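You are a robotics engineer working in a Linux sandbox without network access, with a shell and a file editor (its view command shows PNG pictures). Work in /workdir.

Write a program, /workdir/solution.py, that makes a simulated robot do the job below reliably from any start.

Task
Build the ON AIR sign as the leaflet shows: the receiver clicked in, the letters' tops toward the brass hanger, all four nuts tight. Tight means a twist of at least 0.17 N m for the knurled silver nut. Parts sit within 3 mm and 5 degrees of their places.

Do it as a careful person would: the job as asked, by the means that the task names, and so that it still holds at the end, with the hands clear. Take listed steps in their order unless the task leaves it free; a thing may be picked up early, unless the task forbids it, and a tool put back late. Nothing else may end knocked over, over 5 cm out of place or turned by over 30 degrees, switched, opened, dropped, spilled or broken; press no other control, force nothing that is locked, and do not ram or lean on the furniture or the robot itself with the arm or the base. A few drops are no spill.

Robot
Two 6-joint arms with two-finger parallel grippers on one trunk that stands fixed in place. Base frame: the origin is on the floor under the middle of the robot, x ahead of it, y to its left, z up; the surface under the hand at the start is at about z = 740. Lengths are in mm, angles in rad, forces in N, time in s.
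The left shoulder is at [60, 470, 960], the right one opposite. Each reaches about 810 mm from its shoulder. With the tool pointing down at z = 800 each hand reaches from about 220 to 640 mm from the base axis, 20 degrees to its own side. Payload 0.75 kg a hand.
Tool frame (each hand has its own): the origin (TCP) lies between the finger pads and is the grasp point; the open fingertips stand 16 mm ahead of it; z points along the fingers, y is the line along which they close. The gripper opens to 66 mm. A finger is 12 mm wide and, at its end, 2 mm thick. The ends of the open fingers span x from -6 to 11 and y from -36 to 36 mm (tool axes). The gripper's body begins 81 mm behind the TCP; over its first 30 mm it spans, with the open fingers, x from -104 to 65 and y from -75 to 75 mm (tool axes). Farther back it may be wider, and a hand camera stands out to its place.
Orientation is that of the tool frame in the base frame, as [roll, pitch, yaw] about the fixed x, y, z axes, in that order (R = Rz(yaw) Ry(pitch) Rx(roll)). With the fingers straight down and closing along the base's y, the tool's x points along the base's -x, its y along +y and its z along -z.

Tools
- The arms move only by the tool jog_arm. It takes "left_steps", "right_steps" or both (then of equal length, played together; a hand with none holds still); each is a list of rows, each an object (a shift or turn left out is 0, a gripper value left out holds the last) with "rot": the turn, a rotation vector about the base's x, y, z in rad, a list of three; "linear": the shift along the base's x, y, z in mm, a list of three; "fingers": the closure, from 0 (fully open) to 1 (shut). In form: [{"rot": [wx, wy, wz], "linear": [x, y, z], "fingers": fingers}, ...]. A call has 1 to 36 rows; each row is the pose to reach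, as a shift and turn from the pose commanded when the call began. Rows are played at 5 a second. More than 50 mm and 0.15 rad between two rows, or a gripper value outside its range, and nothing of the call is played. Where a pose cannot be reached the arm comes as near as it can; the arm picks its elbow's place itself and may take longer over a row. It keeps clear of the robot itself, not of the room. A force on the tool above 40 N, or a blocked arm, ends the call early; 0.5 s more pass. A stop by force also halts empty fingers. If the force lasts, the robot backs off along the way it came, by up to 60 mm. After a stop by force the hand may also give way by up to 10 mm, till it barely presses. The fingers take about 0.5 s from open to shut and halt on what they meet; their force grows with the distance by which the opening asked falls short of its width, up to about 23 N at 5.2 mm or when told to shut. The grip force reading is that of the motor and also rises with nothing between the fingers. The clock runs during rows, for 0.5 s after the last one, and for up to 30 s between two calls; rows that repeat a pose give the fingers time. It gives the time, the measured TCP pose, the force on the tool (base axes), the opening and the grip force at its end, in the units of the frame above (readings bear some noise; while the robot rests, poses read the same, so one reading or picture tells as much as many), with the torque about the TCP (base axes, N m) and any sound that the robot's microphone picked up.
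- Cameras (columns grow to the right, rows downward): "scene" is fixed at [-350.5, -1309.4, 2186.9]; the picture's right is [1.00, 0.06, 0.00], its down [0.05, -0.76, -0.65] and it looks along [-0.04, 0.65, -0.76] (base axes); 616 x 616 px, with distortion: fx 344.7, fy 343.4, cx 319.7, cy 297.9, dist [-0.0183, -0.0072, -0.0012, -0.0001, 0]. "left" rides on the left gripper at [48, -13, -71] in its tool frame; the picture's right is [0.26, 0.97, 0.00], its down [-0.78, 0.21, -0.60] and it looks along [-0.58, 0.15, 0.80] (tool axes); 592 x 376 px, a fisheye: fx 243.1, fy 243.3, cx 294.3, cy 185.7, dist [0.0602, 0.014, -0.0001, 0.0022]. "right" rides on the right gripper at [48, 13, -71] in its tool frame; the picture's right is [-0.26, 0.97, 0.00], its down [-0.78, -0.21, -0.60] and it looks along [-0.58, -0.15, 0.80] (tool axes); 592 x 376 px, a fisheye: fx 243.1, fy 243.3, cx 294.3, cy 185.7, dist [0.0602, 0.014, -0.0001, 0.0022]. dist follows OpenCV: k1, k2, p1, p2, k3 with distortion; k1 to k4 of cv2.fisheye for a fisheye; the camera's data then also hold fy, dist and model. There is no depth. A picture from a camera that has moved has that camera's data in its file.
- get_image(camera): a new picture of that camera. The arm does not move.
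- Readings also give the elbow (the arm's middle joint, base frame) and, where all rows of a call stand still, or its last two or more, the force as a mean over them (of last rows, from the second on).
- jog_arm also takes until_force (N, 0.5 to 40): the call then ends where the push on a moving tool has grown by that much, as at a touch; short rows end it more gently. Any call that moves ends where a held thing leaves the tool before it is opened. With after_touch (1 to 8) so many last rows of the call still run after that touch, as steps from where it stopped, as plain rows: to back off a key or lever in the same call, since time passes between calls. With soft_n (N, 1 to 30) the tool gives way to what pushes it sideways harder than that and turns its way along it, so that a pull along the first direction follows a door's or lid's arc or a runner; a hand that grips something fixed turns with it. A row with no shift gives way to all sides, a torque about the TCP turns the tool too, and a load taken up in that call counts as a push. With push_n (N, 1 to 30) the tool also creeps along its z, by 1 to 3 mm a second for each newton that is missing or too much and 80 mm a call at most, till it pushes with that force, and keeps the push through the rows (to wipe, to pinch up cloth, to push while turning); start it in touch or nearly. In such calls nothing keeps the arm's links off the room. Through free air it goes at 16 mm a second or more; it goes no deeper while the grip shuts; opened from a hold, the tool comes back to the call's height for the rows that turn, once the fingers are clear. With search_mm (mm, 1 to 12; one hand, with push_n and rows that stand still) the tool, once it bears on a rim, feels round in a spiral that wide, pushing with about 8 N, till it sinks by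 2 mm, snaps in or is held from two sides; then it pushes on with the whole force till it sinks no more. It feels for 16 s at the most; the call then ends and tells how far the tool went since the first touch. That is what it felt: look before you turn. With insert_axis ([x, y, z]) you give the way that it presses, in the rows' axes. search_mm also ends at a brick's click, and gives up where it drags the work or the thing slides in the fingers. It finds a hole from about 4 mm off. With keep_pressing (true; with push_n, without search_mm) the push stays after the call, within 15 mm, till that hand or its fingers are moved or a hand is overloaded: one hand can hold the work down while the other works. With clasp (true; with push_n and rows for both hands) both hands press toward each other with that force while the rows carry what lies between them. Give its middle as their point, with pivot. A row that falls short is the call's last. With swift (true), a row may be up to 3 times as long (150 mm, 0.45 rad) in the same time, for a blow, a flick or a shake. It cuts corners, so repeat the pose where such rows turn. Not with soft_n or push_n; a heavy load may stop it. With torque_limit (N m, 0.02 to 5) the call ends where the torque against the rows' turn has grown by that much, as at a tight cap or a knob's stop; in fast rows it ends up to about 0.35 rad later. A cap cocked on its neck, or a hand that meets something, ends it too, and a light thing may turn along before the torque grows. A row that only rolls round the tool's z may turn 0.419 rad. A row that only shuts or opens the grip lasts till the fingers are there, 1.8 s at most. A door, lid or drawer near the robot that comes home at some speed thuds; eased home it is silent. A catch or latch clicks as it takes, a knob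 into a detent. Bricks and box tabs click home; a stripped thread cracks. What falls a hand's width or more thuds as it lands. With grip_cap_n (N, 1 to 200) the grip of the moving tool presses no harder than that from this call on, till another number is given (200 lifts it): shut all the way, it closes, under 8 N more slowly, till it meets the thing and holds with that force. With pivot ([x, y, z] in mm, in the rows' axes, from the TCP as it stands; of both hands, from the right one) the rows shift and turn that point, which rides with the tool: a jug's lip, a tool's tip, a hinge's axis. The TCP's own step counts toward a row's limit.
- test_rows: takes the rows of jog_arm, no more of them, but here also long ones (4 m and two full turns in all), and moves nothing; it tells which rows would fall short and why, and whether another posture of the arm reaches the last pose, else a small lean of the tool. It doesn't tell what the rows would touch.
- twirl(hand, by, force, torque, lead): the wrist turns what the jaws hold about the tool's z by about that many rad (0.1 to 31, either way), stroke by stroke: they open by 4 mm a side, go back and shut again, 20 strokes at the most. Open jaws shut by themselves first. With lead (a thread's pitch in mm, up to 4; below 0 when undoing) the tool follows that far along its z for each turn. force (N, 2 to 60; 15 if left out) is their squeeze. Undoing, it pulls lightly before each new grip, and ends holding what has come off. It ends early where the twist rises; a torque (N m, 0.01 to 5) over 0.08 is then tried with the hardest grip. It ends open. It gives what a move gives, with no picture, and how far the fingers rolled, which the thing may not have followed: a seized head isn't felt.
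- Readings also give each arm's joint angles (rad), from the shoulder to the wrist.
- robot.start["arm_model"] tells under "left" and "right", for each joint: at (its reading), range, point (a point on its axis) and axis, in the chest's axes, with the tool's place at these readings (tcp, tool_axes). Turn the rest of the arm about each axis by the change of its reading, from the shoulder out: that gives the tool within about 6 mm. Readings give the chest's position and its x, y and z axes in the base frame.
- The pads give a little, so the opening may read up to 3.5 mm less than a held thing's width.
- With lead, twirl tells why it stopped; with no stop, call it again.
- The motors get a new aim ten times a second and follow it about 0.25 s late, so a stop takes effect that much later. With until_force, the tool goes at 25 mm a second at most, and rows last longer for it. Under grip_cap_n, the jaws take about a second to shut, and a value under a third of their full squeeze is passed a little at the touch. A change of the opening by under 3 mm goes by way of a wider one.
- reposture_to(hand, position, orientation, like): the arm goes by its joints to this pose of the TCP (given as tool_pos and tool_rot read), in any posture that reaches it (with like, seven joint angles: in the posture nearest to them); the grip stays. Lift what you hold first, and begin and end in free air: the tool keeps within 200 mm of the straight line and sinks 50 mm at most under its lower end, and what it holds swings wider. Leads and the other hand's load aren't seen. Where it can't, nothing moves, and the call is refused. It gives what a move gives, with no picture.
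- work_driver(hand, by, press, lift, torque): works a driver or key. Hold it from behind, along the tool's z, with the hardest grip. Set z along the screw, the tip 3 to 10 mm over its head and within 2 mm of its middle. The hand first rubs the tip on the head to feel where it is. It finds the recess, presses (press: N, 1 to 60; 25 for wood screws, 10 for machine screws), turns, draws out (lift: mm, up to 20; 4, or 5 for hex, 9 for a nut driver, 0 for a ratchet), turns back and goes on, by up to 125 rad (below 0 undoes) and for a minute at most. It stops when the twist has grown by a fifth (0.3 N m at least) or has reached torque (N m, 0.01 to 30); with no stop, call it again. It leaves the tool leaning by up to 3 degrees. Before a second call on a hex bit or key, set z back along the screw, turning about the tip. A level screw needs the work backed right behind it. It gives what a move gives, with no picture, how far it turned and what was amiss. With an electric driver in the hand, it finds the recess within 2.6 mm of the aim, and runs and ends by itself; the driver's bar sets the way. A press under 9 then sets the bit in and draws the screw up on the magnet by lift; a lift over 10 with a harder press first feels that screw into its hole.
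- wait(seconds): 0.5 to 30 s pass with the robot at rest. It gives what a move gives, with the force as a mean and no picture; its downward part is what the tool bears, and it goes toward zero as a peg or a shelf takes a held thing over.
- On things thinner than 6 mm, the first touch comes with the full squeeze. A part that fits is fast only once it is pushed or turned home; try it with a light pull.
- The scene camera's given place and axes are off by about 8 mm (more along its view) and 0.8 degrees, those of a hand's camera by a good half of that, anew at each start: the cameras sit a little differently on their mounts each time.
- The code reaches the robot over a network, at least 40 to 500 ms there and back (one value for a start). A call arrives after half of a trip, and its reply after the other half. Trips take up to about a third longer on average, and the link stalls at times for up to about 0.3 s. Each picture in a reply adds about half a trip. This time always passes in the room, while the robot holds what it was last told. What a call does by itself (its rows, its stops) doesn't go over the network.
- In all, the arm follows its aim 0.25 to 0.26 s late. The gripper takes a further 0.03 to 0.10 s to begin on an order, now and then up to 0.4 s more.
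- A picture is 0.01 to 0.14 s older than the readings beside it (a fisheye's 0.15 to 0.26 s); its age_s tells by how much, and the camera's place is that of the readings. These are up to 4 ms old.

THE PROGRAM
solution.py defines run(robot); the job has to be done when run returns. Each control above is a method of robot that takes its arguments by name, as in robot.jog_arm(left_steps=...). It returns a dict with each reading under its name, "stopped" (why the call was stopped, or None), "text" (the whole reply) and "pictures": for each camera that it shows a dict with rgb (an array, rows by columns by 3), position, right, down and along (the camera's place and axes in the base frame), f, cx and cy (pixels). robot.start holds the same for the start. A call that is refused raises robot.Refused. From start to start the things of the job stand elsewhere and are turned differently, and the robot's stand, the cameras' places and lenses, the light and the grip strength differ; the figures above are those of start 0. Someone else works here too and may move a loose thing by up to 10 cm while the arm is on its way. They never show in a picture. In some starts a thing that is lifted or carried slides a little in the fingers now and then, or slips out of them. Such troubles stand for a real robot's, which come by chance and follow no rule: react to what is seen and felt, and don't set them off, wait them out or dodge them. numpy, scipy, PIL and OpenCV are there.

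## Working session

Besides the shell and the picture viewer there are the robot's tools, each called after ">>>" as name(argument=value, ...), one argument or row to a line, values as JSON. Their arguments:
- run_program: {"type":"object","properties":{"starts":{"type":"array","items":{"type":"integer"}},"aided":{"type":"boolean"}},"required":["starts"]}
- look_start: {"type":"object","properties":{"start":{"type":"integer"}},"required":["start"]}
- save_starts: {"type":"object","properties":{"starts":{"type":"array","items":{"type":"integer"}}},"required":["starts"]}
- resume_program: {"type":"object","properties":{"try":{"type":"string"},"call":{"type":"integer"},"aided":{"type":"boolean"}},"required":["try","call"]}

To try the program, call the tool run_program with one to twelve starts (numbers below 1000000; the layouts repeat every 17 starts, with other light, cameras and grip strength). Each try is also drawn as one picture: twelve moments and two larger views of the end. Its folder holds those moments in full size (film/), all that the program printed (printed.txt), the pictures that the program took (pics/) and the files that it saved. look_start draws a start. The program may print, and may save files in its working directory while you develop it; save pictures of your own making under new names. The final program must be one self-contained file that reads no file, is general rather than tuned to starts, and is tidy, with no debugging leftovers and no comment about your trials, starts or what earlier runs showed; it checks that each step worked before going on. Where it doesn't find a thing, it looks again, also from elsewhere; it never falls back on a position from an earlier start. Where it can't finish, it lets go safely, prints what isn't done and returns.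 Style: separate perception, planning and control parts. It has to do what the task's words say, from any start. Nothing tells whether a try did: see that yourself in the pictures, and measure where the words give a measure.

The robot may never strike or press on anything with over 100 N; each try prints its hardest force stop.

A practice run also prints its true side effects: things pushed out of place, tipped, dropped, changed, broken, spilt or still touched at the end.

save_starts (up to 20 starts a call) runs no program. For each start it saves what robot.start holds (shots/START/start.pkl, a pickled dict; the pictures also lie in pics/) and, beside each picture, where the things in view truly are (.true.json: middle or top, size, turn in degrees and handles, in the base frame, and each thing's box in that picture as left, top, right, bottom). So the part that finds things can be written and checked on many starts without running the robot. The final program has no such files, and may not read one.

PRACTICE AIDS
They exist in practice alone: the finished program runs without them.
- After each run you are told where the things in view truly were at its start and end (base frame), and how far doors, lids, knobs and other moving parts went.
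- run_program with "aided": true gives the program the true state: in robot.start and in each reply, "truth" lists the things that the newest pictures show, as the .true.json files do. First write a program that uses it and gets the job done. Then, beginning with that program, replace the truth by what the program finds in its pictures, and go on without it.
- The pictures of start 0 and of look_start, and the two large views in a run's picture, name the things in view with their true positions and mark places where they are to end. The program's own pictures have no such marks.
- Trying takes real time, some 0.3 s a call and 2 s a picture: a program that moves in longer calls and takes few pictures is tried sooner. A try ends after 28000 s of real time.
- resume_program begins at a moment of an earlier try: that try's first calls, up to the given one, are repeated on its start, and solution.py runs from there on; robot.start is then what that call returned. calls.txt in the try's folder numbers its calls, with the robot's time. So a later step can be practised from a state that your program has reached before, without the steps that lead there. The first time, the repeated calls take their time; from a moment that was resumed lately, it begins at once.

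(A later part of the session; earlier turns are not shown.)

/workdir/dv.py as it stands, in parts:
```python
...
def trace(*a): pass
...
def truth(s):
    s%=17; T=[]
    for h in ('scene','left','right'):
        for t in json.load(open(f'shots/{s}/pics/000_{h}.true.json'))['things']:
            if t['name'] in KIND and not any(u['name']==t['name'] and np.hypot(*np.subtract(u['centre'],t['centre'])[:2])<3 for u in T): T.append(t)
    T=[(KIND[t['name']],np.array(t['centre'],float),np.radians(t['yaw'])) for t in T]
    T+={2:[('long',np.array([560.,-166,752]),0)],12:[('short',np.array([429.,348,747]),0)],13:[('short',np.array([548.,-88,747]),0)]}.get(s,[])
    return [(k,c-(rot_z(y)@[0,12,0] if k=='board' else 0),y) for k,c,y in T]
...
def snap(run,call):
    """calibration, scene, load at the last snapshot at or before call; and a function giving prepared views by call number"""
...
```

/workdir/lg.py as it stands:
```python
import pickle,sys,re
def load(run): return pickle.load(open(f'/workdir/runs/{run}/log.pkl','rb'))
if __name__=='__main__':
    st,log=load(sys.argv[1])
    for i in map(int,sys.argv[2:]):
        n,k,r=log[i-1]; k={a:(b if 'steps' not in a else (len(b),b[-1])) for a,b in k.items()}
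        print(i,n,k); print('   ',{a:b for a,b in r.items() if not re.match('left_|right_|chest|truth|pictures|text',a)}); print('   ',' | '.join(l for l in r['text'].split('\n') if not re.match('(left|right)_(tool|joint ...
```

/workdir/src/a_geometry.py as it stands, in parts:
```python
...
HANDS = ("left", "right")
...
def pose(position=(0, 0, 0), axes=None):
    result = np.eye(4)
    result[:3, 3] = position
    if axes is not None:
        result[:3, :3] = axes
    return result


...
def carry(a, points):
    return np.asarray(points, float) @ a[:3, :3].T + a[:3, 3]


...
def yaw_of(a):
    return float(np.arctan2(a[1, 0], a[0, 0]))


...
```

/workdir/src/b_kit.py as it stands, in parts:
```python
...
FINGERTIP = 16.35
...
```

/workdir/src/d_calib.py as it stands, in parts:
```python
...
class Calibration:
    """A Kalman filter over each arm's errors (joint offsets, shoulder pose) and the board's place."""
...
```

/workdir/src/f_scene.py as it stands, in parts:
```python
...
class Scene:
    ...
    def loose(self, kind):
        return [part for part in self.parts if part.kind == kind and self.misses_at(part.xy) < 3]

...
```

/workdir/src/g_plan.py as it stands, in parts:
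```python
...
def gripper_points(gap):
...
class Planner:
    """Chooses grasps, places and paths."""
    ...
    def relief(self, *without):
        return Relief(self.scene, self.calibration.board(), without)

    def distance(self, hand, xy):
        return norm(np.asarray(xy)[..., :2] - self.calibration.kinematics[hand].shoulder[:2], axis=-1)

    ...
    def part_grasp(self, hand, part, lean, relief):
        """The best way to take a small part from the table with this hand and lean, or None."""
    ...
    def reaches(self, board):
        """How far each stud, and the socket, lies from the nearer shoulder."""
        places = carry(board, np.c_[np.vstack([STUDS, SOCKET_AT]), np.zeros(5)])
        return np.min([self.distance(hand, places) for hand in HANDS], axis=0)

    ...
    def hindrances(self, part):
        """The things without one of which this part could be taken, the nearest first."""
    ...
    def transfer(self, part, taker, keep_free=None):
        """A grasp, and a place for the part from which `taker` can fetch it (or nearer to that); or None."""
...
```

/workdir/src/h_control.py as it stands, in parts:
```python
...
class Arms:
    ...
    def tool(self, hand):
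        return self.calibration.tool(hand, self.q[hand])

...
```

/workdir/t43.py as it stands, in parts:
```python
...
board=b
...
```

View /workdir/tmp/a.png

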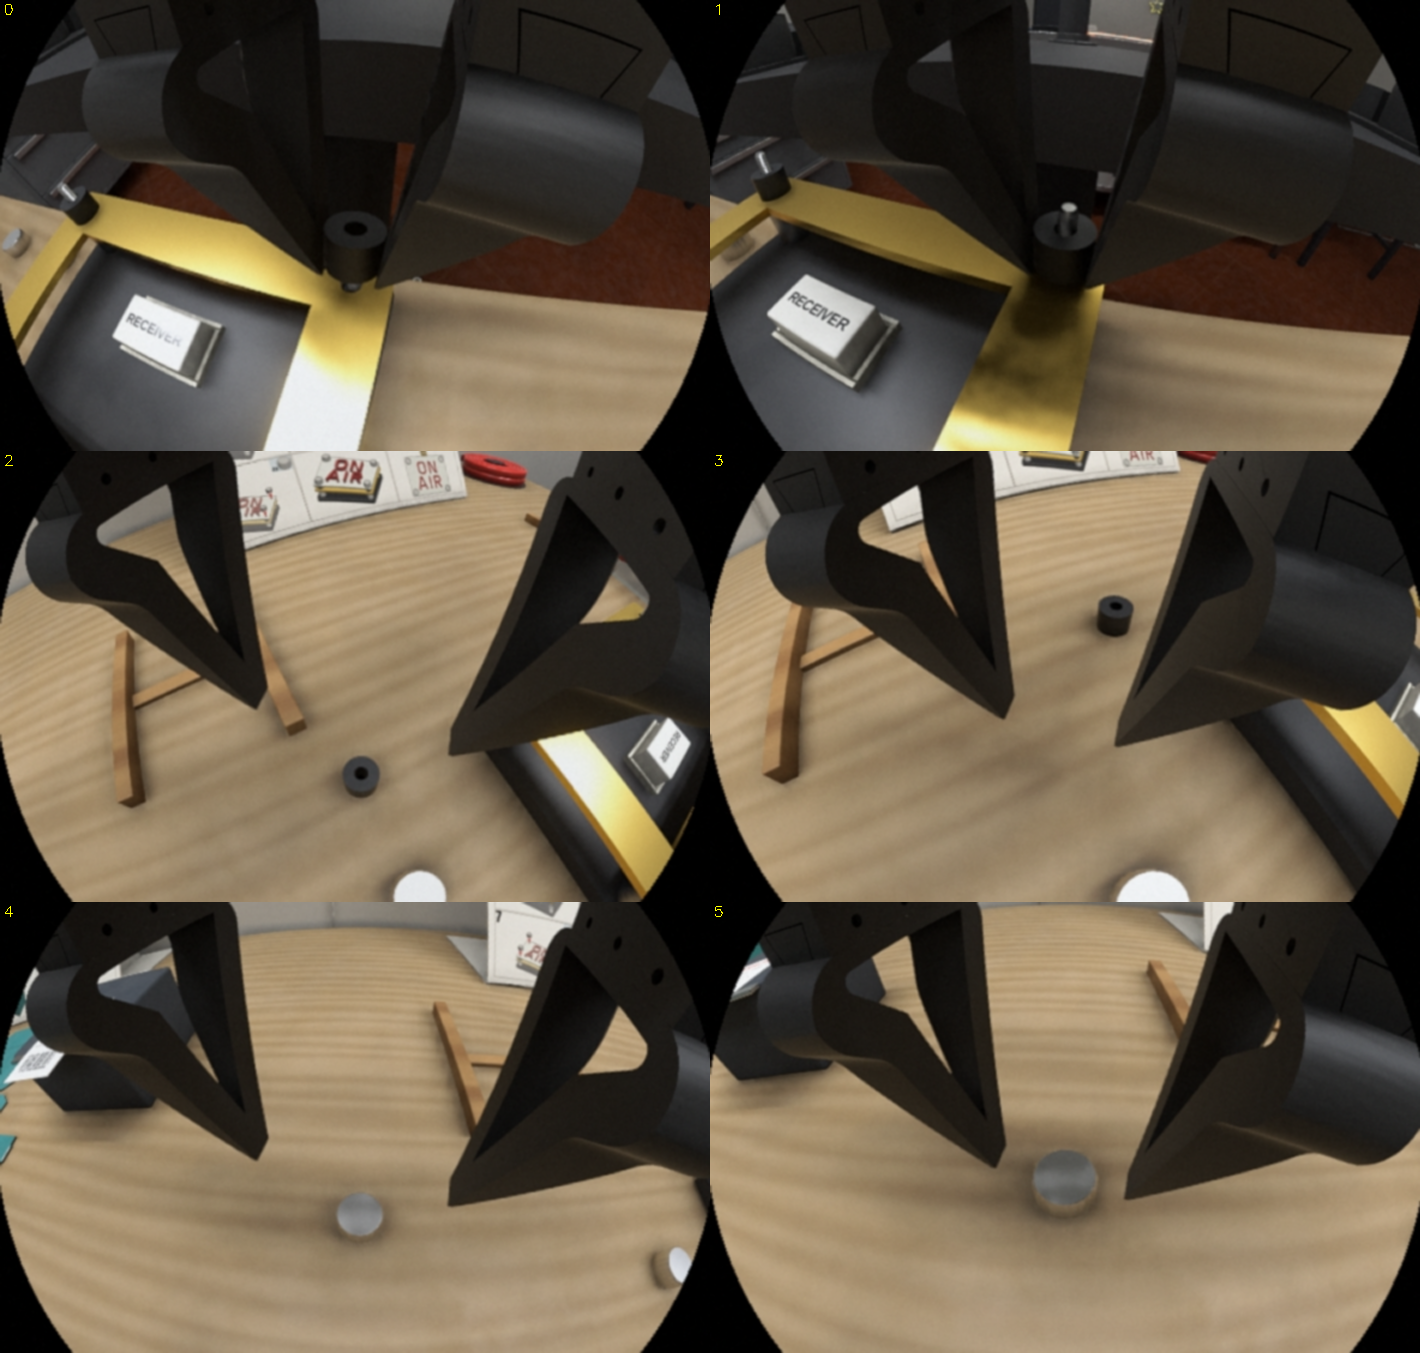

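```bash
cd /workdir && for s in 128 133; do echo == $s; grep -E "SETBACK|STEP|parts|TAKE|SLIDE|FIT| put " runs/013_start$s/trace.txt | cut -c1-220 | awk '/STEP short/{f=1} f' | head -48; grep -m1 parts runs/013_start$s/trace.txt; done; python -c "
from dv import *
for s in (9,14): print([(k,c[:2].round()) for k,c,y in truth(s) if k in ('short','plate')])"
```

```text
== 128
326 STEP short [0, 1, 2, 3] t 554.50
326 TAKE short right [ 325.15 -155.89] lean 0.00 cost 0.03
338 FIT short 3 right 434.19
366 STEP short [0, 1, 2] t 611.50
366 TAKE short left [306.29 221.59] lean 0.00 cost 0.00
376 FIT short 2 left 469.64
394 STEP short [0, 1] t 657.40
398 parts nut(367,222)0.2 nut(414,-179)1.0 nut(391,292)0.7 nut(579,-129)0.6 short(627,-21)0.4
398 STEP short [0, 1] t 667.80
398 TAKE plate right [ 516.21 -361.09] lean 0.00 cost 0.11
417 put [-2.33 -0.89  0.59] 0.92
420 STEP short [0, 1] t 709.20
424 parts short(464,-410)0.9 nut(367,222)0.2 nut(414,-179)1.0 nut(391,292)0.7 nut(579,-129)0.6 short(627,-21)0.4
424 STEP short [0, 1] t 720.40
424 TAKE short right [ 464.23 -410.93] lean 0.00 cost 0.00
433 FIT short 0 right 510.26
454 STEP short [1] t 760.10
495 parts nut(414,-180)1.2 nut(368,222)1.1 nut(393,290)0.6 nut(579,-129)0.3 short(627,-21)0.2
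495 STEP short [1] t 827.10
495 TAKE plate right [ 508.29 -272.23] lean 0.00 cost 0.10
508 put [-1.46 -1.16 -0.06] 0.79
511 STEP short [1] t 865.30
515 parts nut(578,-128)0.2 nut(414,-180)1.2 nut(368,222)1.1 nut(393,290)0.6 short(627,-21)0.2
515 STEP short [1] t 873.60
556 parts nut(414,-179)1.3 nut(368,223)1.1 nut(393,290)0.6 nut(578,-129)0.6 short(627,-21)0.4
556 STEP short [1] t 942.60
556 TAKE plate right [ 348.95 -391.27] lean 0.00 cost 0.01
569 put [-2.43  0.24  0.63] 0.61
572 STEP short [1] t 976.60
576 parts nut(414,-179)1.3 nut(368,223)1.1 nut(393,290)0.6 nut(578,-129)0.6 short(627,-21)0.4
576 STEP short [1] t 985.00
616 parts nut(368,222)1.1 nut(393,289)1.0 nut(414,-180)0.8 nut(578,-130)0.2 short(627,-21)0.4
616 STEP short [1] t 1052.00
616 TAKE plate right [ 542.05 -322.29] lean 0.00 cost 0.01
629 put [-0.63  0.86  0.07] 0.53
632 STEP short [1] t 1086.80
636 parts nut(577,-128)0.2 nut(368,222)1.1 nut(393,289)1.0 nut(414,-180)0.8 short(627,-21)0.4
636 STEP short [1] t 1095.10
676 parts nut(414,-180)1.4 nut(368,223)1.0 nut(393,291)0.7 nut(579,-129)0.6 short(628,-21)0.4
676 STEP short [1] t 1162.20
676 TAKE plate right [ 349.32 -389.62] lean 0.00 cost 0.01
689 put [-3.31 -1.62  0.26] 0.59
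692 STEP short [1] t 1197.30
696 parts nut(414,-180)1.4 nut(368,223)1.0 nut(393,291)0.7 nut(579,-129)0.6 short(628,-21)0.4
696 STEP short [1] t 1205.70
736 parts nut(414,-179)1.1 nut(368,223)1.1 nut(393,290)0.6 nut(578,-129)0.4 short(627,-21)0.2
736 STEP short [1] t 1273.00
736 TAKE plate right [ 539.74 -324.43] lean 0.00 cost 0.01
42 parts short(333,-42)2.2 receiver(419,173)1.7 short(325,-155)1.5 nut(313,48)1.4 long(366,-182)1.2 long(334,176)1.2 long(524,-133)1.0 nut(414,-179)1.0 nut(391,292)0.7 nut(579,-129)0.6 short(627,-21)0.4 long(629,59)0.2
== 133
327 STEP short [0, 1, 2, 3] t 615.40
327 TAKE short right [ 245.7  -269.08] lean 0.00 cost 0.00
337 FIT short 3 right 429.90
357 STEP short [0, 1, 2] t 684.60
357 TAKE short left [246.13 133.5 ] lean 0.00 cost 0.02
363 SETBACK the left arm fell short of a pose t 703.40
371 parts short(245,134)0.6 short(518,162)1.2 nut(298,-163)1.1 short(241,-206)0.9 nut(320,-242)0.8 nut(329,240)0.7 nut(583,55)0.5
371 STEP short [0, 1, 2] t 720.70
371 TAKE short right [ 241.25 -206.56] lean 0.00 cost 0.02
384 FIT short 0 right 494.19
402 STEP short [1, 2] t 770.30
402 TAKE short left [518.88 162.16] lean 0.00 cost 0.82
412 FIT short 2 left 428.17
434 STEP short [1] t 825.80
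434 TAKE short left [245.27 134.18] lean 0.00 cost 0.02
439 SETBACK the left arm fell short of a pose t 837.00
447 parts short(244,134)0.5 nut(298,-163)1.1 nut(320,-242)0.8 nut(329,240)0.7 nut(583,55)0.5
447 STEP short [1] t 854.40
447 TAKE short left [244.68 134.98] lean 0.00 cost 0.02
452 SETBACK the left arm fell short of a pose t 865.50
460 parts short(245,134)0.6 nut(298,-163)1.1 nut(320,-242)0.8 nut(329,240)0.7 nut(583,55)0.5
460 STEP short [1] t 882.80
464 parts nut(329,241)0.2 short(245,134)0.6 nut(298,-163)1.1 nut(320,-242)0.8 nut(583,55)0.5
464 STEP short [1] t 893.40
464 TAKE plate right [ 419.26 -312.92] lean 0.20 cost 2.44
478 put [-0.68 -1.25 -0.14] 0.47
481 STEP short [1] t 931.30
485 parts nut(329,241)0.2 short(245,134)0.6 nut(298,-163)1.1 nut(320,-242)0.8 nut(583,55)0.5
485 STEP short [1] t 942.90
525 parts nut(320,-241)0.9 short(244,134)0.6 nut(298,-161)0.6 nut(328,241)0.6 nut(583,58)0.3
525 SETBACK no short black spacer was found t 1020.10
527 STEP short [1] t 1032.90
527 TAKE plate right [528.96 -91.8 ] lean 0.20 cost 4.99
546 put [-2.07  0.46  0.  ] 0.55
549 STEP short [1] t 1077.60
553 parts nut(320,-241)0.9 short(244,134)0.6 nut(298,-161)0.6 nut(328,241)0.6 nut(583,58)0.3
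553 STEP short [1] t 1088.70
594 parts nut(297,-161)1.1 short(244,134)1.0 nut(320,-241)0.6 nut(328,242)0.6 nut(582,57)0.4
594 SETBACK no short black spacer was found t 1167.80
596 STEP short [1] t 1180.00
596 TAKE plate right [ 523.86 -273.68] lean 0.20 cost 2.92
613 put [-1.13 -0.51  0.25] 0.50
616 STEP short [1] t 1227.70
620 parts nut(320,-241)0.2 nut(297,-161)1.1 short(244,134)1.0 nut(328,242)0.6 nut(582,57)0.4
620 STEP short [1] t 1239.30
661 parts nut(320,-241)1.0 nut(298,-161)0.9 nut(329,242)0.9 short(244,135)0.6 nut(582,57)0.4
661 SETBACK no short black spacer was found t 1318.10
663 STEP short [1] t 1331.00
42 parts long(422,-125)1.4 receiver(286,-44)1.3 short(518,162)1.2 nut(298,-163)1.1 short(246,133)1.1 short(241,-206)0.9 long(259,274)0.8 nut(320,-242)0.8 short(245,-269)0.8 nut(329,240)0.7 long(595,-161)0.5 long(606,-347)0.5 nut(583,55)0.5
[('plate', array([ 513., -366.])), ('short', array([625., -25.])), ('short', array([ 323., -157.])), ('short', array([331., -45.])), ('short', array([ 462., -414.]))]
[('plate', array([ 421., -315.])), ('short', array([520., 161.])), ('short', array([ 247., -269.])), ('short', array([248., 133.])), ('short', array([ 243., -206.]))]
```

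```bash
cd /workdir && awk '$1>=357 && $1<=364' runs/013_start133/trace.txt | cut -c1-260; python lg.py 013_start133 363 | cut -c1-700; cat > t45.py <<'E'
from dv import *
run=sys.argv[1]; C,S,L,view=snap(run,int(sys.argv[2])); P=Planner(C,S); kind=sys.argv[3]
print(C.board()[:2,3],np.degrees(yaw_of(C.board())),P.reaches(C.board()))
for part in S.loose(kind):
    rel=P.relief(part); print(part.xy,[P.distance(h,part.xy) for h in HANDS])
    for h in HANDS:
        print(h,[(l,g and round(g.cost,1)) for l in P.LEANS for g in [P.part_grasp(h,part,l,rel)]])
    print('transfer',[P.transfer(part,h) is not None for h in HANDS],[t.kind for t in P.hindrances(part)])
E
python t45.py 013_start128 454 short; python t43.py 013_start128 454 | head -5
```

```text
357 seated short 3 70 0.13 [ 0.07 -0.03  0.  ]
357 STEP short [0, 1, 2] t 684.60
357 TAKE short left [246.13 133.5 ] lean 0.00 cost 0.02
358 moved right [ 280. -400.  930.] by 1007.44 miss [ 1.29 -2.55 -1.17] [-0.52 -0.55  0.33]
359 moved left [246.13 131.   829.85] by 505.26 miss [-0.84  0.11 -1.08] [0.1  0.51 0.1 ]
360 part short 60 0.93 [-0.8   0.33  0.3 ]
361 moved left [245.33 131.33 783.85] by 44.66 miss [-1.25  2.18 -1.63] [0.22 0.65 0.42]
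362 part short 60 0.98 [ 0.06 -0.19  0.29]
363 SETBACK the left arm fell short of a pose t 703.40
363 jog_arm {'left_steps': (9, {'linear': [1.4690892341452013, -0.3134060975001063, -22.968890895889103], 'rot': [-0.004214279975488928, 0.0006824987231698337, 0.003081087561830409]})}
    {'stopped': None, 't': 703.4, 'left hand out of reach, approached as far as the arm can': "row 5 (row 5: the arm would meet the robot's body; short by 4.0 mm and 0.0 rad)", "left joints allow a turn about the tool's z of": [0.175, -2.443]}
    t: 703.4 | left_wrist_force: [-0.8, 1.3, 2.4] | left_moment: [0.11, 0.01, 0.03] | left_finger_gap: 36.6 | left_finger_force: 0.1 | left hand out of reach, approached as far as the arm can: row 5 (row 5: the arm would meet the robot's body; short by 4.0 mm and 0.0 rad) | right_wrist_force: [0.8, 1.9, 0.0] | right_moment: [0.0, -0.08, -0.12] | right_finger_gap: 65.8 | right_finger_force: 0.0 | left joints allow a turn about the tool's z of: [0.175, -2.443]
[354.17 -20.72] -88.98383834102184 [509.89 536.89 469.99 434.38 527.11]
[627.81 -21.11] [np.float64(750.7328618620035), np.float64(723.8204907717175)]
left [(0.0, None), (0.15, None), (0.3, None), (0.45, None), (0.58, None), (0.68, None), (0.76, None)]
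right [(0.0, None), (0.15, None), (0.3, None), (0.45, None), (0.58, None), (0.68, None), (0.76, None)]
transfer [False, False] []
board [354.17 -20.72] -88.98383834102184 edge 258.0
plate [ 508.29 -272.23  759.87] -0.03104894391184828 0.37673680285408295
rest frame [540.41 243.35 754.  ] 90.0
rest plate [ 544.21 -297.09  754.  ] 90.0
910 49 49 40
```

View /workdir/tmp/a.png

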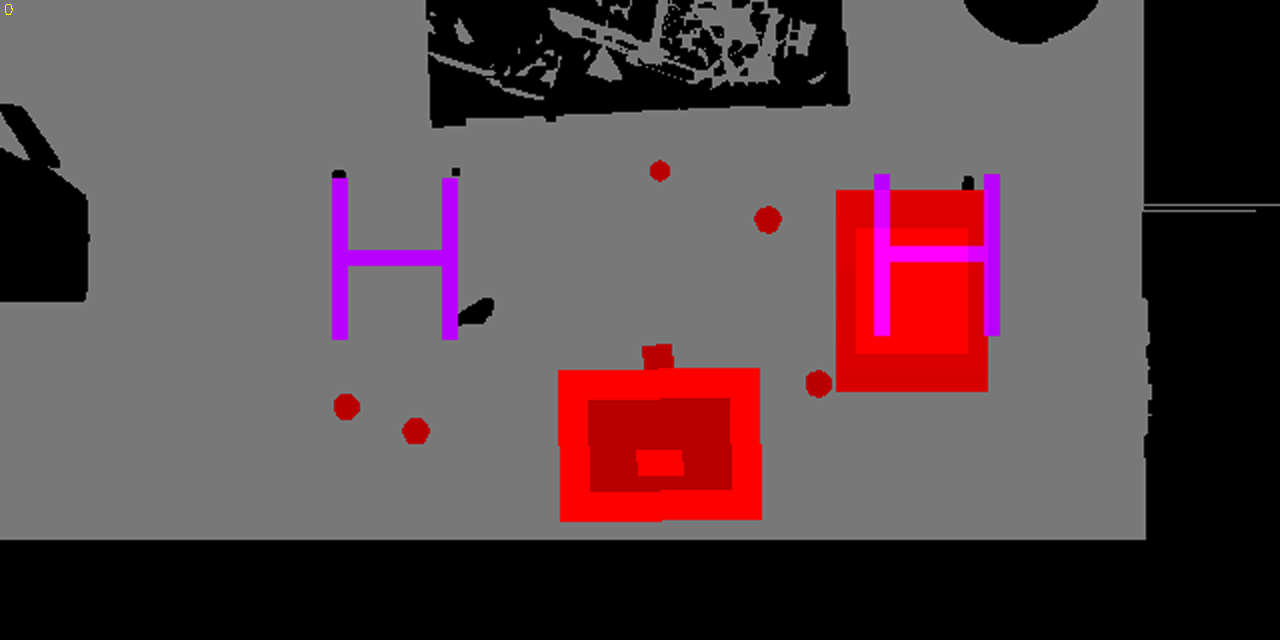

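```bash
cd /workdir && cat > t46.py <<'E'
from dv import *
for d in sorted(glob.glob('runs/0*_start*')):
    try: st,log=pickle.load(open(d+'/log.pkl','rb'))
    except Exception: continue
    n=0
    for i,(nm,k,r) in enumerate(log):
        for key,v in r.items():
            if 'out of reach' in key and nm=='jog_arm':
                h=key.split()[0]; T=pose(r[h+'_tool_pos'],Rotation.from_euler('xyz',r[h+'_tool_rot']).as_matrix())
                P=carry(T,gripper_points(round(r[h+'_finger_gap']))); low=P[P[:,2]<860]
                n+=1
                if n<5: print(d[5:],i+1,h,T[:3,3].round(),'x',T[:3,0].round(2),'z',T[:3,2].round(2),'gap',r[h+'_finger_gap'],'minx<860',low[low[:,0].argmin()].round() if len(low) else None,v[-85:])
E
python t46.py 2>&1 | tail -30; grep -n "STAND" -r *.py 2>/dev/null | grep -v solution | head; ls t*.py | tr '\n' ' '
```

```text
007_start23 707 right [ 356. -131.  805.] x [ 0.63  0.77 -0.11] z [-0.11 -0.05 -0.99] gap 19.8 minx<860 [ 321. -121.  859.]  4 (row 4: joint 6 at its end (1 is at the shoulder); short by 10.0 mm and 0.017 rad)
007_start57 888 right [ 357. -127.  829.] x [ 0.6  0.8 -0.1] z [-0.07 -0.07 -0.99] gap 66.0 minx<860 [ 310. -105.  857.] w 8 (row 8: joint 6 at its end (1 is at the shoulder); short by 9.0 mm and 0.017 rad)
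007_start6 798 right [ 360. -135.  806.] x [ 0.63  0.77 -0.08] z [-0.09 -0.04 -1.  ] gap 19.2 minx<860 [ 324. -125.  859.]  4 (row 4: joint 6 at its end (1 is at the shoulder); short by 11.0 mm and 0.017 rad)
008_start13 181 left [238. 216. 806.] x [-0.45  0.89 -0.02] z [ 0.03 -0.   -1.  ] gap 36.8 minx<860 [181. 219. 859.] row 2 (row 2: the arm would meet the robot's body; short by 4.0 mm and 0.0 rad)
008_start3 342 right [ 238. -119.  796.] x [-0.45 -0.89  0.01] z [ 0.02 -0.02 -1.  ] gap 37.0 minx<860 [ 175. -161.  858.] row 4 (row 4: the arm would meet the robot's body; short by 10.0 mm and 0.0 rad)
008_start3 344 right [ 236. -123.  763.] x [-0.44 -0.9   0.02] z [ 0.01 -0.03 -1.  ] gap 37.0 minx<860 [ 139. -146.  859.] row 7 (row 7: the arm would meet the robot's body; short by 3.0 mm and 0.0 rad)
008_start3 345 right [ 236. -124.  763.] x [-0.44 -0.9   0.02] z [ 0.01 -0.03 -1.  ] gap 37.0 minx<860 [ 139. -146.  859.] row 1 (row 1: the arm would meet the robot's body; short by 4.0 mm and 0.0 rad)
008_start3 346 right [ 236. -124.  763.] x [-0.44 -0.9   0.02] z [ 0.01 -0.03 -1.  ] gap 37.0 minx<860 [ 139. -146.  859.] row 1 (row 1: the arm would meet the robot's body; short by 5.0 mm and 0.0 rad)
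011_start105 214 left [ 267. -159.  774.] x [-0.46  0.68 -0.56] z [ 0.28 -0.49 -0.83] gap 17.8 minx<860 [ 142. -101.  832.] row 2 (row 2: the arm would meet the robot's body; short by 5.0 mm and 0.0 rad)
011_start105 259 right [242. 183. 812.] x [-0.31 -0.65 -0.69] z [ 0.35  0.6  -0.72] gap 17.8 minx<860 [117. 109. 843.] row 16 (row 16: the arm would meet the robot's body; short by 6.0 mm and 0.0 rad)
011_start105 261 right [242. 183. 812.] x [-0.31 -0.65 -0.69] z [ 0.35  0.6  -0.72] gap 17.8 minx<860 [117. 109. 843.] row 1 (row 1: the arm would meet the robot's body; short by 5.0 mm and 0.017 rad)
011_start105 262 right [243. 179. 808.] x [-0.33 -0.65 -0.68] z [ 0.35  0.58 -0.73] gap 17.8 minx<860 [117. 108. 842.] row 2 (row 2: the arm would meet the robot's body; short by 8.0 mm and 0.017 rad)
011_start112 447 left [ 252. -139.  790.] x [-0.79  0.45 -0.41] z [ 0.38 -0.17 -0.91] gap 17.4 minx<860 [ 126. -158.  854.] row 17 (row 17: the arm would meet the robot's body; short by 3.0 mm and 0.0 rad)
011_start112 449 left [ 252. -139.  789.] x [-0.79  0.45 -0.41] z [ 0.38 -0.17 -0.91] gap 17.4 minx<860 [ 126. -158.  854.] row 1 (row 1: the arm would meet the robot's body; short by 5.0 mm and 0.0 rad)
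011_start112 450 left [ 252. -135.  789.] x [-0.8   0.44 -0.41] z [ 0.38 -0.16 -0.91] gap 17.4 minx<860 [ 126. -156.  853.] row 2 (row 2: the arm would meet the robot's body; short by 7.0 mm and 0.017 rad)
011_start112 457 right [ 239. -134.  798.] x [-0.46 -0.89 -0.05] z [ 0.02  0.04 -1.  ] gap 36.8 minx<860 [ 175. -179.  857.] row 4 (row 4: the arm would meet the robot's body; short by 10.0 mm and 0.0 rad)
013_start127 591 right [275. 168. 804.] x [-0.62 -0.35 -0.7 ] z [ 0.6   0.35 -0.71] gap 17.5 minx<860 [130. 171. 839.] row 29 (row 29: the arm would meet the robot's body; short by 3.0 mm and 0.0 rad)
013_start133 363 left [244. 128. 762.] x [-0.03  1.    0.  ] z [ 0.01  0.   -1.  ] gap 36.6 minx<860 [167. 191. 857.] row 5 (row 5: the arm would meet the robot's body; short by 4.0 mm and 0.0 rad)
013_start133 439 left [244. 127. 762.] x [-0.04  1.   -0.01] z [ 0.01 -0.01 -1.  ] gap 36.8 minx<860 [166. 190. 857.] row 6 (row 6: the arm would meet the robot's body; short by 4.0 mm and 0.0 rad)
013_start133 452 left [245. 128. 762.] x [-0.03  1.   -0.01] z [ 0.01 -0.01 -1.  ] gap 36.8 minx<860 [167. 191. 857.] row 6 (row 6: the arm would meet the robot's body; short by 3.0 mm and 0.0 rad)
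t1.py t10.py t11.py t12.py t13.py t14.py t15.py t16.py t17.py t18.py t19.py t2.py t20.py t21.py t22.py t23.py t24.py t25.py t26.py t27.py t28.py t29.py t3.py t30.py t31.py t32.py t33.py t34.py t35.py t36.py t37.py t38.py t39.py t4.py t40.py t41.py t42.py t43.py t44.py t45.py t46.py t5.py t6.py t7.py t8.py t9.py tb.py toy.py tt.py 
```

```bash
cd /workdir && grep -l test_rows *.py src/* tmp/*.py old/* 2>/dev/null; ls tmp/*.py old | head -30; ls runs | head -30 | tr '\n' ' '; python - <<'E'
import json
t=json.load(open('shots/14/pics/000_scene.true.json'))
print([(x['name'],x['centre'],x['size']) for x in t['things'] if 'spacer' not in x['name'] and 'nut' not in x['name']])
E
```

```text
x6.py
old/e1.py
old:
an1.py
an3.py
e1.py
e2.py
e3.py
src_008
src_011
002_start0 003_start10 003_start16 003_start3 003_start6 004_start10 004_start6 005_start0 005_start1 005_start11 005_start12 005_start13 005_start15 005_start2 005_start4 005_start5 005_start7 005_start8 005_start9 006_start23 006_start6 007_start23 007_start40 007_start57 007_start6 008_start13 008_start2 008_start3 008_start6 009_start2 [('studded back board', [419.0, 22.0, 774.0], [200.0, 174.0, 69.0]), ('gold frame', [495.0, 290.0, 757.0], [200.0, 150.0, 5.0]), ('lettered clear plate', [421.0, -315.0, 762.0], [200.0, 150.0, 17.0]), ('white receiver', [288.0, -45.0, 748.0], [44.0, 24.0, 17.0])]ls: cannot access 'tmp/*.py': No such file or directory
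```

View /workdir/shots/14/pics/000_scene.png

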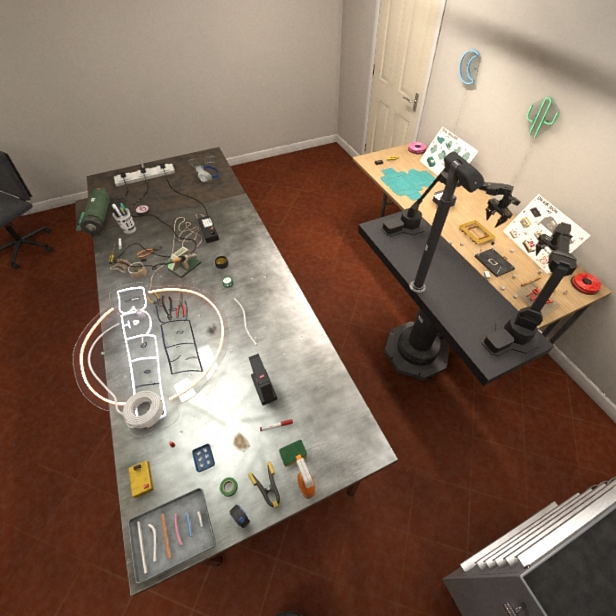

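```bash
cd /workdir && cat x6.py | head -40; grep -n test_rows -A3 old/e1.py | head -20; python - <<'E'
import pickle,glob
for d in sorted(glob.glob('runs/00*')):
    try: st,log=pickle.load(open(d+'/log.pkl','rb'))
    except Exception: continue
    T=[(k,r) for n,k,r in log if n=='test_rows']
    if T: print(d,len(T),{a:b for a,b in T[0][1].items() if a!='truth'})
E
```

```text
def _run(robot):
    import re
    st = robot.start
    for hand, sg in (("right", -1),):
        T0 = pose(st[hand + "_tool_pos"], Rotation.from_euler("xyz", st[hand + "_tool_rot"]).as_matrix())
        for y, z, lean, yaws in ((-130, 765, 0, range(-90, 211, 30)), (-130, 830, 0, (0, 60, 90, 180)), (-130, 860, 0, (0, 60, 180)), (-300, 765, 0, (0, 90, 180)), (100, 765, 0.5, (45, 75, 105)), (170, 765, 0.76, (45, 75, 105))):
            for yaw in yaws:
                mid = tool_pose([340, y, z], np.radians(yaw / 2), 0)
                Ts = [mid] + [tool_pose([x, y, z], np.radians(yaw), lean) for x in range(330, 170, -5)]
                rows = [{"linear": (T[:3, 3] - T0[:3, 3]).tolist(), "rot": rotvec(T[:3, :3] @ T0[:3, :3].T).tolist()} for T in Ts]
                try: t = robot.test_rows(**{hand + "_steps": rows})["text"]
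                except robot.Refused as e: t = "REF " + str(e)
                trace(y, z, lean, yaw, t.replace("\n", " | ")[:400])
34:        r=x.call('test_rows',left_steps=[dict(linear=[300,-200,0])]); print(r['text'])
35-    finally: x.save()
runs/002_start0 1 {'stopped': None, 'text': 'left hand would fall short: row 1 (row 1: joint 2 at its end (1 is at the shoulder); short by 159.0 mm and 0.0 rad; no clear posture reaches the last pose from here)', 'left hand would fall short': 'row 1 (row 1: joint 2 at its end (1 is at the shoulder); short by 159.0 mm and 0.0 rad; no clear posture reaches the last pose from here)', 'pictures': {}}
```

```bash
cd /workdir && grep -l "would fall short" runs/*/trace.txt; for f in $(grep -l "would fall short" runs/*/trace.txt); do cut -c1-200 $f | sed 's/would fall short//; s/the arm would meet the robot.s body/BODY/g' | head -30; done
```

```text
runs/012_start3/trace.txt
1 -130 765 0 -90 right hand : row 21, 22, 23, 24, 25, 26, 27, 28, 29, 30, 31, 32, 33 (row 21: BODY; short by 4.0 mm and 0.0 rad; no clear posture reaches
2 -130 765 0 -60 right hand : row 20, 21, 22, 23, 24, 25, 26, 27, 28, 29, 30, 31, 32, 33 (row 20: BODY; short by 4.0 mm and 0.0 rad; no clear posture rea
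3 -130 765 0 -30 right hand : row 23, 24, 25, 26, 27, 28, 29, 30, 31, 32, 33 (row 23: BODY; short by 8.0 mm and 0.0 rad; no clear posture reaches the las
4 -130 765 0 0 right hand : row 28, 29, 30, 31, 32, 33 (row 28: BODY; short by 6.0 mm and 0.0 rad; no clear posture reaches the last pose from here)
5 -130 765 0 30 right hand : row 23, 24, 25, 26, 27, 28, 29, 30, 31, 32, 33 (row 23: BODY; short by 7.0 mm and 0.0 rad; no clear posture reaches the last
6 -130 765 0 60 right hand : row 21, 22, 23, 24, 25, 26, 27, 28, 29, 30, 31, 32, 33 (row 21: BODY; short by 8.0 mm and 0.0 rad; no clear posture reaches 
7 -130 765 0 90 right hand : row 22, 23, 24, 25, 26, 27, 28, 29, 30, 31, 32, 33 (row 22: BODY; short by 7.0 mm and 0.0 rad; no clear posture reaches the 
8 -130 765 0 120 right hand : row 21, 22, 23, 24, 25, 26, 27, 28, 29, 30, 31, 32, 33 (row 21: BODY; short by 7.0 mm and 0.0 rad; no clear posture reaches
9 -130 765 0 150 right hand : row 23, 24, 25, 26, 27, 28, 29, 30, 31, 32, 33 (row 23: BODY; short by 5.0 mm and 0.0 rad; no clear posture reaches the las
10 -130 765 0 180 right hand : row 28, 29, 30, 31, 32, 33 (row 28: BODY; short by 4.0 mm and 0.0 rad; no clear posture reaches the last pose from here)
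11 -130 765 0 210 right hand : row 2, 3, 4, 5, 6, 7, 8, 9, 10, 11, 12, 13, 14, 15, 16, 17, 18, 19, 20, 21, 22, 23, 24, 25, 26, 27, 28, 29, 30, 31, 32, 33 (row 2: joint 6 at its end (1 
12 -130 830 0 0 right hand : row 31, 32, 33 (row 31: BODY; short by 5.0 mm and 0.0 rad; no clear posture reaches the last pose from here)
13 -130 830 0 60 right hand : row 26, 27, 28, 29, 30, 31, 32, 33 (row 26: BODY; short by 8.0 mm and 0.0 rad; no clear posture reaches the last pose from 
14 -130 830 0 90 right hand : row 25, 26, 27, 28, 29, 30, 31, 32, 33 (row 25: BODY; short by 3.0 mm and 0.0 rad; no clear posture reaches the last pose f
15 -130 830 0 180 right hand : row 32, 33 (row 32: BODY; short by 5.0 mm and 0.0 rad; no clear posture reaches the last pose from here)
16 -130 860 0 0 every row is in reach
17 -130 860 0 60 every row is in reach
18 -130 860 0 180 every row is in reach
19 -300 765 0 0 right hand : row 28, 29, 30, 31, 32, 33 (row 28: BODY; short by 6.0 mm and 0.0 rad; no clear posture reaches the last pose from here)
20 -300 765 0 90 right hand : row 22, 23, 24, 25, 26, 27, 28, 29, 30, 31, 32, 33 (row 22: BODY; short by 7.0 mm and 0.0 rad; no clear posture reaches the
21 -300 765 0 180 right hand : row 28, 29, 30, 31, 32, 33 (row 28: BODY; short by 4.0 mm and 0.0 rad; no clear posture reaches the last pose from here)
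22 100 765 0.50 45 right hand : row 1, 2, 16, 17, 18, 19, 20, 21, 22, 23, 24, 25, 26, 27, 28, 29, 30, 31, 32, 33 (row 1: the arm would meet the other arm; short by 50.0 mm and 0.035 ra
23 100 765 0.50 75 right hand : row 1, 2, 17, 18, 19, 20, 21, 22, 23, 24, 25, 26, 27, 28, 29, 30, 31, 32, 33 (row 1: joint 2 at its end (1 is at the shoulder); short by 49.0 mm and 0.0
24 100 765 0.50 105 right hand : row 1, 2, 22, 23, 24, 25, 26, 27, 28, 29, 30, 31, 32, 33 (row 1: joint 2 at its end (1 is at the shoulder); short by 45.0 mm and 0.105 rad; no clear po
25 170 765 0.76 45 right hand : row 1, 2, 3, 4, 5, 6, 7, 8, 9, 10, 11, 12, 13, 14, 15, 16, 17, 18, 19, 20, 21, 22, 23, 24, 25, 26, 27, 28, 29, 30, 31, 32, 33 (row 1: the arm would meet
26 170 765 0.76 75 right hand : row 1, 2, 15, 16, 17, 18, 19, 20, 21, 22, 23, 24, 25, 26, 27, 28, 29, 30, 31, 32, 33 (row 1: the arm would meet the other arm; short by 190.0 mm and 0.2
27 170 765 0.76 105 right hand : row 1, 2, 22, 23, 24, 25, 26, 27, 28, 29, 30, 31, 32, 33 (row 1: the arm would meet the other arm; short by 190.0 mm and 0.384 rad; no clear posture re
```

```bash
cd /workdir && cat > t47.py <<'E'
from dv import *
import re
# per nut: fingertip height over the board at each jog call
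for run in sys.argv[1:]:
    st,log=pickle.load(open(f'runs/{run}/log.pkl','rb')); S=pickle.load(open(f'runs/{run}/snaps.pkl','rb'))
    L=open(f'runs/{run}/trace.txt').read().split('\n')
    fits=[(int(l.split()[0]),l.split()[3],l.split()[4]) for l in L if ' FIT nut' in l]; ks=sorted(S)
    for a,stud,hand in fits:
        b=min([k for k in ks if k>a]+[len(log)]); C=Calibration(); vars(C).update(S[b if b in S else a]['cal']); o=[]; on=False
        for i in range(a,b):
            n,k,r=log[i]
            if n!='jog_arm' or hand+'_steps' not in k: continue
            on|='torque_limit' in k
            if not on: continue
            q=np.array(r[hand+'_joint angles'])[[0,1,3,4,5,6]]; z=C.tool(hand,q)[2,3]-754-FINGERTIP
            rows=k[hand+'_steps']; f=rows[-1].get('fingers')
            tag=('F' if f==1 else 'b') if 'torque_limit' in k else 'o' if f is not None else 'c'
            o.append('%s%.1f%s'%(tag,z,'!' if r['stopped'] else '')+('(%d)'%round(r[hand+'_wrist_force'][2]) if tag=='b' else ''))
        print(run[-3:],stud,hand[0],' '.join(o))
E
python t47.py 011_start102 011_start103 011_start104 013_start120 013_start121 013_start134
```

```text
102 3 r F56.1 o54.4 F54.1 o53.2 F53.2 o52.8 c53.2 F52.8 o53.2 F52.7 o53.2 F52.7 o54.1 F54.1! o53.2 F53.2! o53.2 c77.8 o77.8
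102 2 l 
102 2 l F56.6 o54.7 F53.8 o53.3 F52.4 o52.3 c52.3 F53.0! o52.4 F52.2 o52.3 c52.8 F53.9
102 0 r F54.4 o54.4 F54.4 o53.9 F52.9 o52.9 F51.8 o51.0 c54.4 F54.4 o53.9 F53.3 o54.9 F54.3 o54.3 F54.3! o54.3 c76.0 o76.0
102 2 l 
102 2 l 
102 2 l 
102 2 l 
102 2 l 
102 2 l 
102 2 l 
102 2 l 
102 2 l 
102 2 l 
102 2 l 
102 2 l 
102 2 l 
102 2 l 
102 2 l 
102 2 l 
102 2 l 
103 1 r F55.9 o55.4 F55.4 o54.6 F54.1 o53.6 F53.6 o53.2 F52.8 o52.8 F52.8 o52.8 c53.2 F52.8! o52.8 F52.5! o52.5 c78.7 o78.7
103 0 l F54.5 o54.0 F52.0 o52.5 c53.5 F53.8 o54.3 F53.8 o54.3 F53.8 o54.3 F54.3 o54.3 F53.5 o54.3 F54.3!
103 0 l 
103 0 l 
103 0 l 
103 0 l 
103 0 l 
103 0 l 
103 0 l 
103 0 l 
103 0 l 
103 0 l 
103 0 l 
103 0 l 
103 0 l 
103 0 l 
103 0 l Traceback (most recent call last):
  File "/workdir/t47.py", line 5, in <module>
    st,log=pickle.load(open(f'runs/{run}/log.pkl','rb')); S=pickle.load(open(f'runs/{run}/snaps.pkl','rb'))
                       ~~~~^^^^^^^^^^^^^^^^^^^^^^^^^^^^
FileNotFoundError: [Errno 2] No such file or directory: 'runs/011_start104/log.pkl'
```

```bash
cd /workdir && python t47.py 013_start120 013_start121 013_start134 | awk 'NF>3'
```

```text
120 1 r F54.3 o53.8 c53.9 c53.8 c55.6 c58.6 b59.0(-3) F58.7 o58.7 b60.3(-2) F59.8 o59.8 b60.7(-2) F60.7 o60.7 b60.7(-2) F60.5 o60.9 b61.1(-1) F61.1 o61.1 c61.1 c60.9 c58.7 b57.7(1) F57.5 o57.4 c57.7 c57.7 c58.2 c58.6 b59.9(-3) c59.4 c59.4 c59.4 c57.3 F56.0! c56.0 o56.0 c77.6 o76.6
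120 0 l F55.9 o55.9 c56.0 c56.0 c56.0 c56.9 c60.7 c61.6 c61.7 b61.6(-1) F60.9 o60.9 c60.9 c60.9 c60.9 c59.9 b58.5(2) F57.8 o57.8 c56.9 c57.8 c57.8 c57.8 c57.8 c60.2 c62.1 b63.0(-2) F62.7 o62.7 c62.7 c62.7 c61.3 c58.0 c58.5 c58.5 c58.5 b58.5(-1) F58.5 o58.5 b58.5(-1) F58.5 o58.5 c58.5 c58.5 b58.8(-2) F58.9 o58.9 b59.4(-2) c59.4 c59.5 c59.4 c55.2 c55.5 c54.5 c54.5 F55.1! c55.1 o55.1 c77.8 o77.8
120 3 l F55.8 o55.8 c56.1 c56.1 c57.7 c57.7 c58.3 b61.4(-4) F60.6 o61.1 c61.1 c61.1 c61.1 c61.1 c61.1 c61.1 c58.5 b55.6(1) F54.6 o54.0 c54.0 c54.0 c54.0 c55.1 c57.2 c58.8 b61.4(-4) F61.1 o62.2 c62.2 c62.2 c62.2 c62.2 c60.6 b58.3(0) F57.7 o57.7 c57.7 c58.3 c58.3 c58.3 c58.8 b58.3(-2) F57.4 o58.4 b59.8(-2) F59.8 o60.9 c61.4 c61.4 c61.4 c60.4 b59.3(2) c57.7 c55.1 F55.2! c55.2 o54.1 c73.4 o74.5
120 2 r F55.5 o55.5 c55.5 c54.7 c54.7 c55.2 c58.8 b60.9(-3) F59.3 o59.3 b62.0(-2) F60.9 o60.9 c61.4 c61.4 c61.4 c61.4 c58.8 b57.3(1) F56.2 o55.7 c55.7 c55.7 c55.7 c57.8 c57.8 b61.4(-3) F60.8 o61.4 c61.4 c61.4 c61.4 c61.4 c60.5 c57.9 b55.2(2) F53.6 o53.6 c53.6 c53.1 c54.1 c54.1 c59.3 b60.9(-2) F62.0!
121 3 r F54.6 o54.6 c54.6 c54.6 c54.6 c58.5 b58.9(-2) F59.2 o59.3 b59.2(-2) F59.2 o59.2 b59.7(-1) F60.0 o60.0 b60.5(-2) F60.0 o60.0 b60.5(-2) F60.5 o60.5 c60.5 c60.5 c60.6 c60.1 c57.0 c57.0 c57.0 b57.5(-2) F57.5 o57.5 c57.5 c57.5 c60.2 b61.9(-4) c61.4 c62.2 c60.5 c57.5 c56.2 F55.5 o55.5 c55.5 c55.5 c56.4 c59.4 b60.2(-2) c60.7 c60.2 c59.7 c55.9 F55.0! c55.0 o55.0 c74.7 o74.7
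121 2 l F55.6 o54.7 c54.7 c54.7 c54.7 c58.6 c59.0 b60.7(-3) F60.4 o60.4 c60.4 c60.4 c60.4 c60.4 c59.9 b57.6(0) F56.9 o56.9 c56.9 c57.1 c57.6 c60.2 b61.5(-4) F61.2 o61.2 c61.2 c62.1 c61.2 c59.9 b58.4(1) F57.6 o57.1 c57.2 c57.2 c57.6 c60.2 b60.6(-3) F61.2 o61.2 c61.2 c61.2 c61.2 c61.2 c59.9 b57.2(2) F56.3 o56.3 c56.3 c56.3 c56.8 c62.0 c62.0 c61.5 c61.5 b60.2(2) c59.3 c57.1 F56.4! c56.4 o56.5 c77.4 o77.4
121 1 l F53.8 o53.0 c53.0 c54.0 c54.0 c54.5 c57.9 c60.9 b61.4(-4) F61.8 o61.8 c61.8 c61.8 c61.8 c60.8 c60.3 c59.3 b55.5(1) F54.8 o54.8 c54.8 c54.8 c54.8 c56.7 c59.2 b61.1(-3) F60.8 o60.8 c60.3 c60.3 c60.3 c60.3 c59.4 b58.2(1) F57.7 o57.4 c57.4 c57.5 c57.7 c59.2 b59.9(-3) F60.4 o60.4 b61.4(-2) F61.4 o61.4 c61.4 c62.2 c62.2 c59.7 b57.2(1) F55.8! c55.8 o55.8 c75.8 o75.8
121 0 r F56.4 o56.4 c56.4 c56.9 c56.9 c56.9 c59.7 b62.7(-2) F63.2 o63.2 c63.2 c63.2 c63.2 c59.7 b60.2(0) F59.2 o59.2 b59.3(0) F57.2 o57.2 c57.2 c57.2 c57.2 c58.2 c58.2 b61.2(-2) F61.9 o61.9 c61.9 c61.9 c61.9 c60.9 c58.4 b55.0(1) F54.7 o54.7 c54.4 c54.5 c54.7 c57.2 c58.2 c62.2 c62.2 b63.2(-2) F63.2
134 3 r F55.9 o55.6 c55.6 c55.6 c55.6 c58.0 b60.4(-3) F60.0 o59.5 b60.4(-4) F59.9 o59.9 b60.4(-2) F59.9 o60.4 c61.3 c61.3 c61.3 c59.9 b58.7(1) F57.3 o57.3 c57.3 c57.3 c58.2 c60.4 b60.4(-3) F61.2 o61.1 c61.2 c61.2 c59.9 b60.5(1) F59.9 o60.9 c60.9 c58.7 b57.8(1) c55.6 F55.1 o55.1 c55.1 c55.1 c55.1 c57.3 c59.1 b60.4(-4) c60.4 c60.4 c60.4 c58.2 c56.9 F56.0!
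134 2 l F54.9 o53.8 c53.8 c53.8 c53.8 c54.8 c58.6 b59.7(-3) F59.7 o60.2 b60.7(-2) F60.1 o61.6 c61.6 c61.6 c60.7 c58.8 b57.8!(0)
134 1 l F55.3 o55.3 c55.3 c54.7 c54.7 c55.3 c58.1 b59.1(-4) F59.3 o59.3 b61.0(-3) F61.0 o60.4 c61.0 c62.1 c62.1 c62.1 c61.0 b58.2(2) F57.5 o57.5 c57.5 c57.5 c57.5 c57.5 c57.5 c58.6 b61.3(-3) F62.4 o62.4 c62.3 c62.4 c62.1 c59.9 b58.0(0) F57.4 o57.4 c57.4 c57.4 c57.4 c57.4 c57.4 c61.3 c61.0 b61.0(-2) F61.0 o62.3 c62.4 c62.3 c62.3 c59.1 b58.5(1) c57.4 c55.4 F54.4! c54.4 o54.4 c82.0 o82.0
134 0 r F54.4 o54.4 c54.4 c55.0 c55.0 c55.5 c57.6 c60.2 b61.7(-2) F60.8 o63.2 c63.2 c63.2 c63.2 c62.7 c59.1 b56.5(2) F55.5 o55.5 c56.0 c56.6 c56.6 c56.6 c59.1 b61.7(-3) F61.1 o62.2 c62.2 c62.7 c62.7 c62.2 c57.6 c57.6 c57.6 b56.5(-1) F56.2 o56.2 c56.5 c56.5 c58.0 c58.0 b61.7(-4) F60.8 o61.1 c61.1 c61.6 c61.6 c61.1 c58.0 b58.6(0) F58.1 o57.6 c58.1 b58.1(0) c57.6 c56.5 F55.5 o55.5 c56.1 c56.1 c56.1 c56.3 c58.4 c61.0 c60.6 b60.6(-4) c60.6 c60.6 c60.1 c58.0 c57.8 c54.2 c54.4 F55.6! c54.5 o54.5 c74.9 o74.9 c78.1 o154.4 o158.6
```

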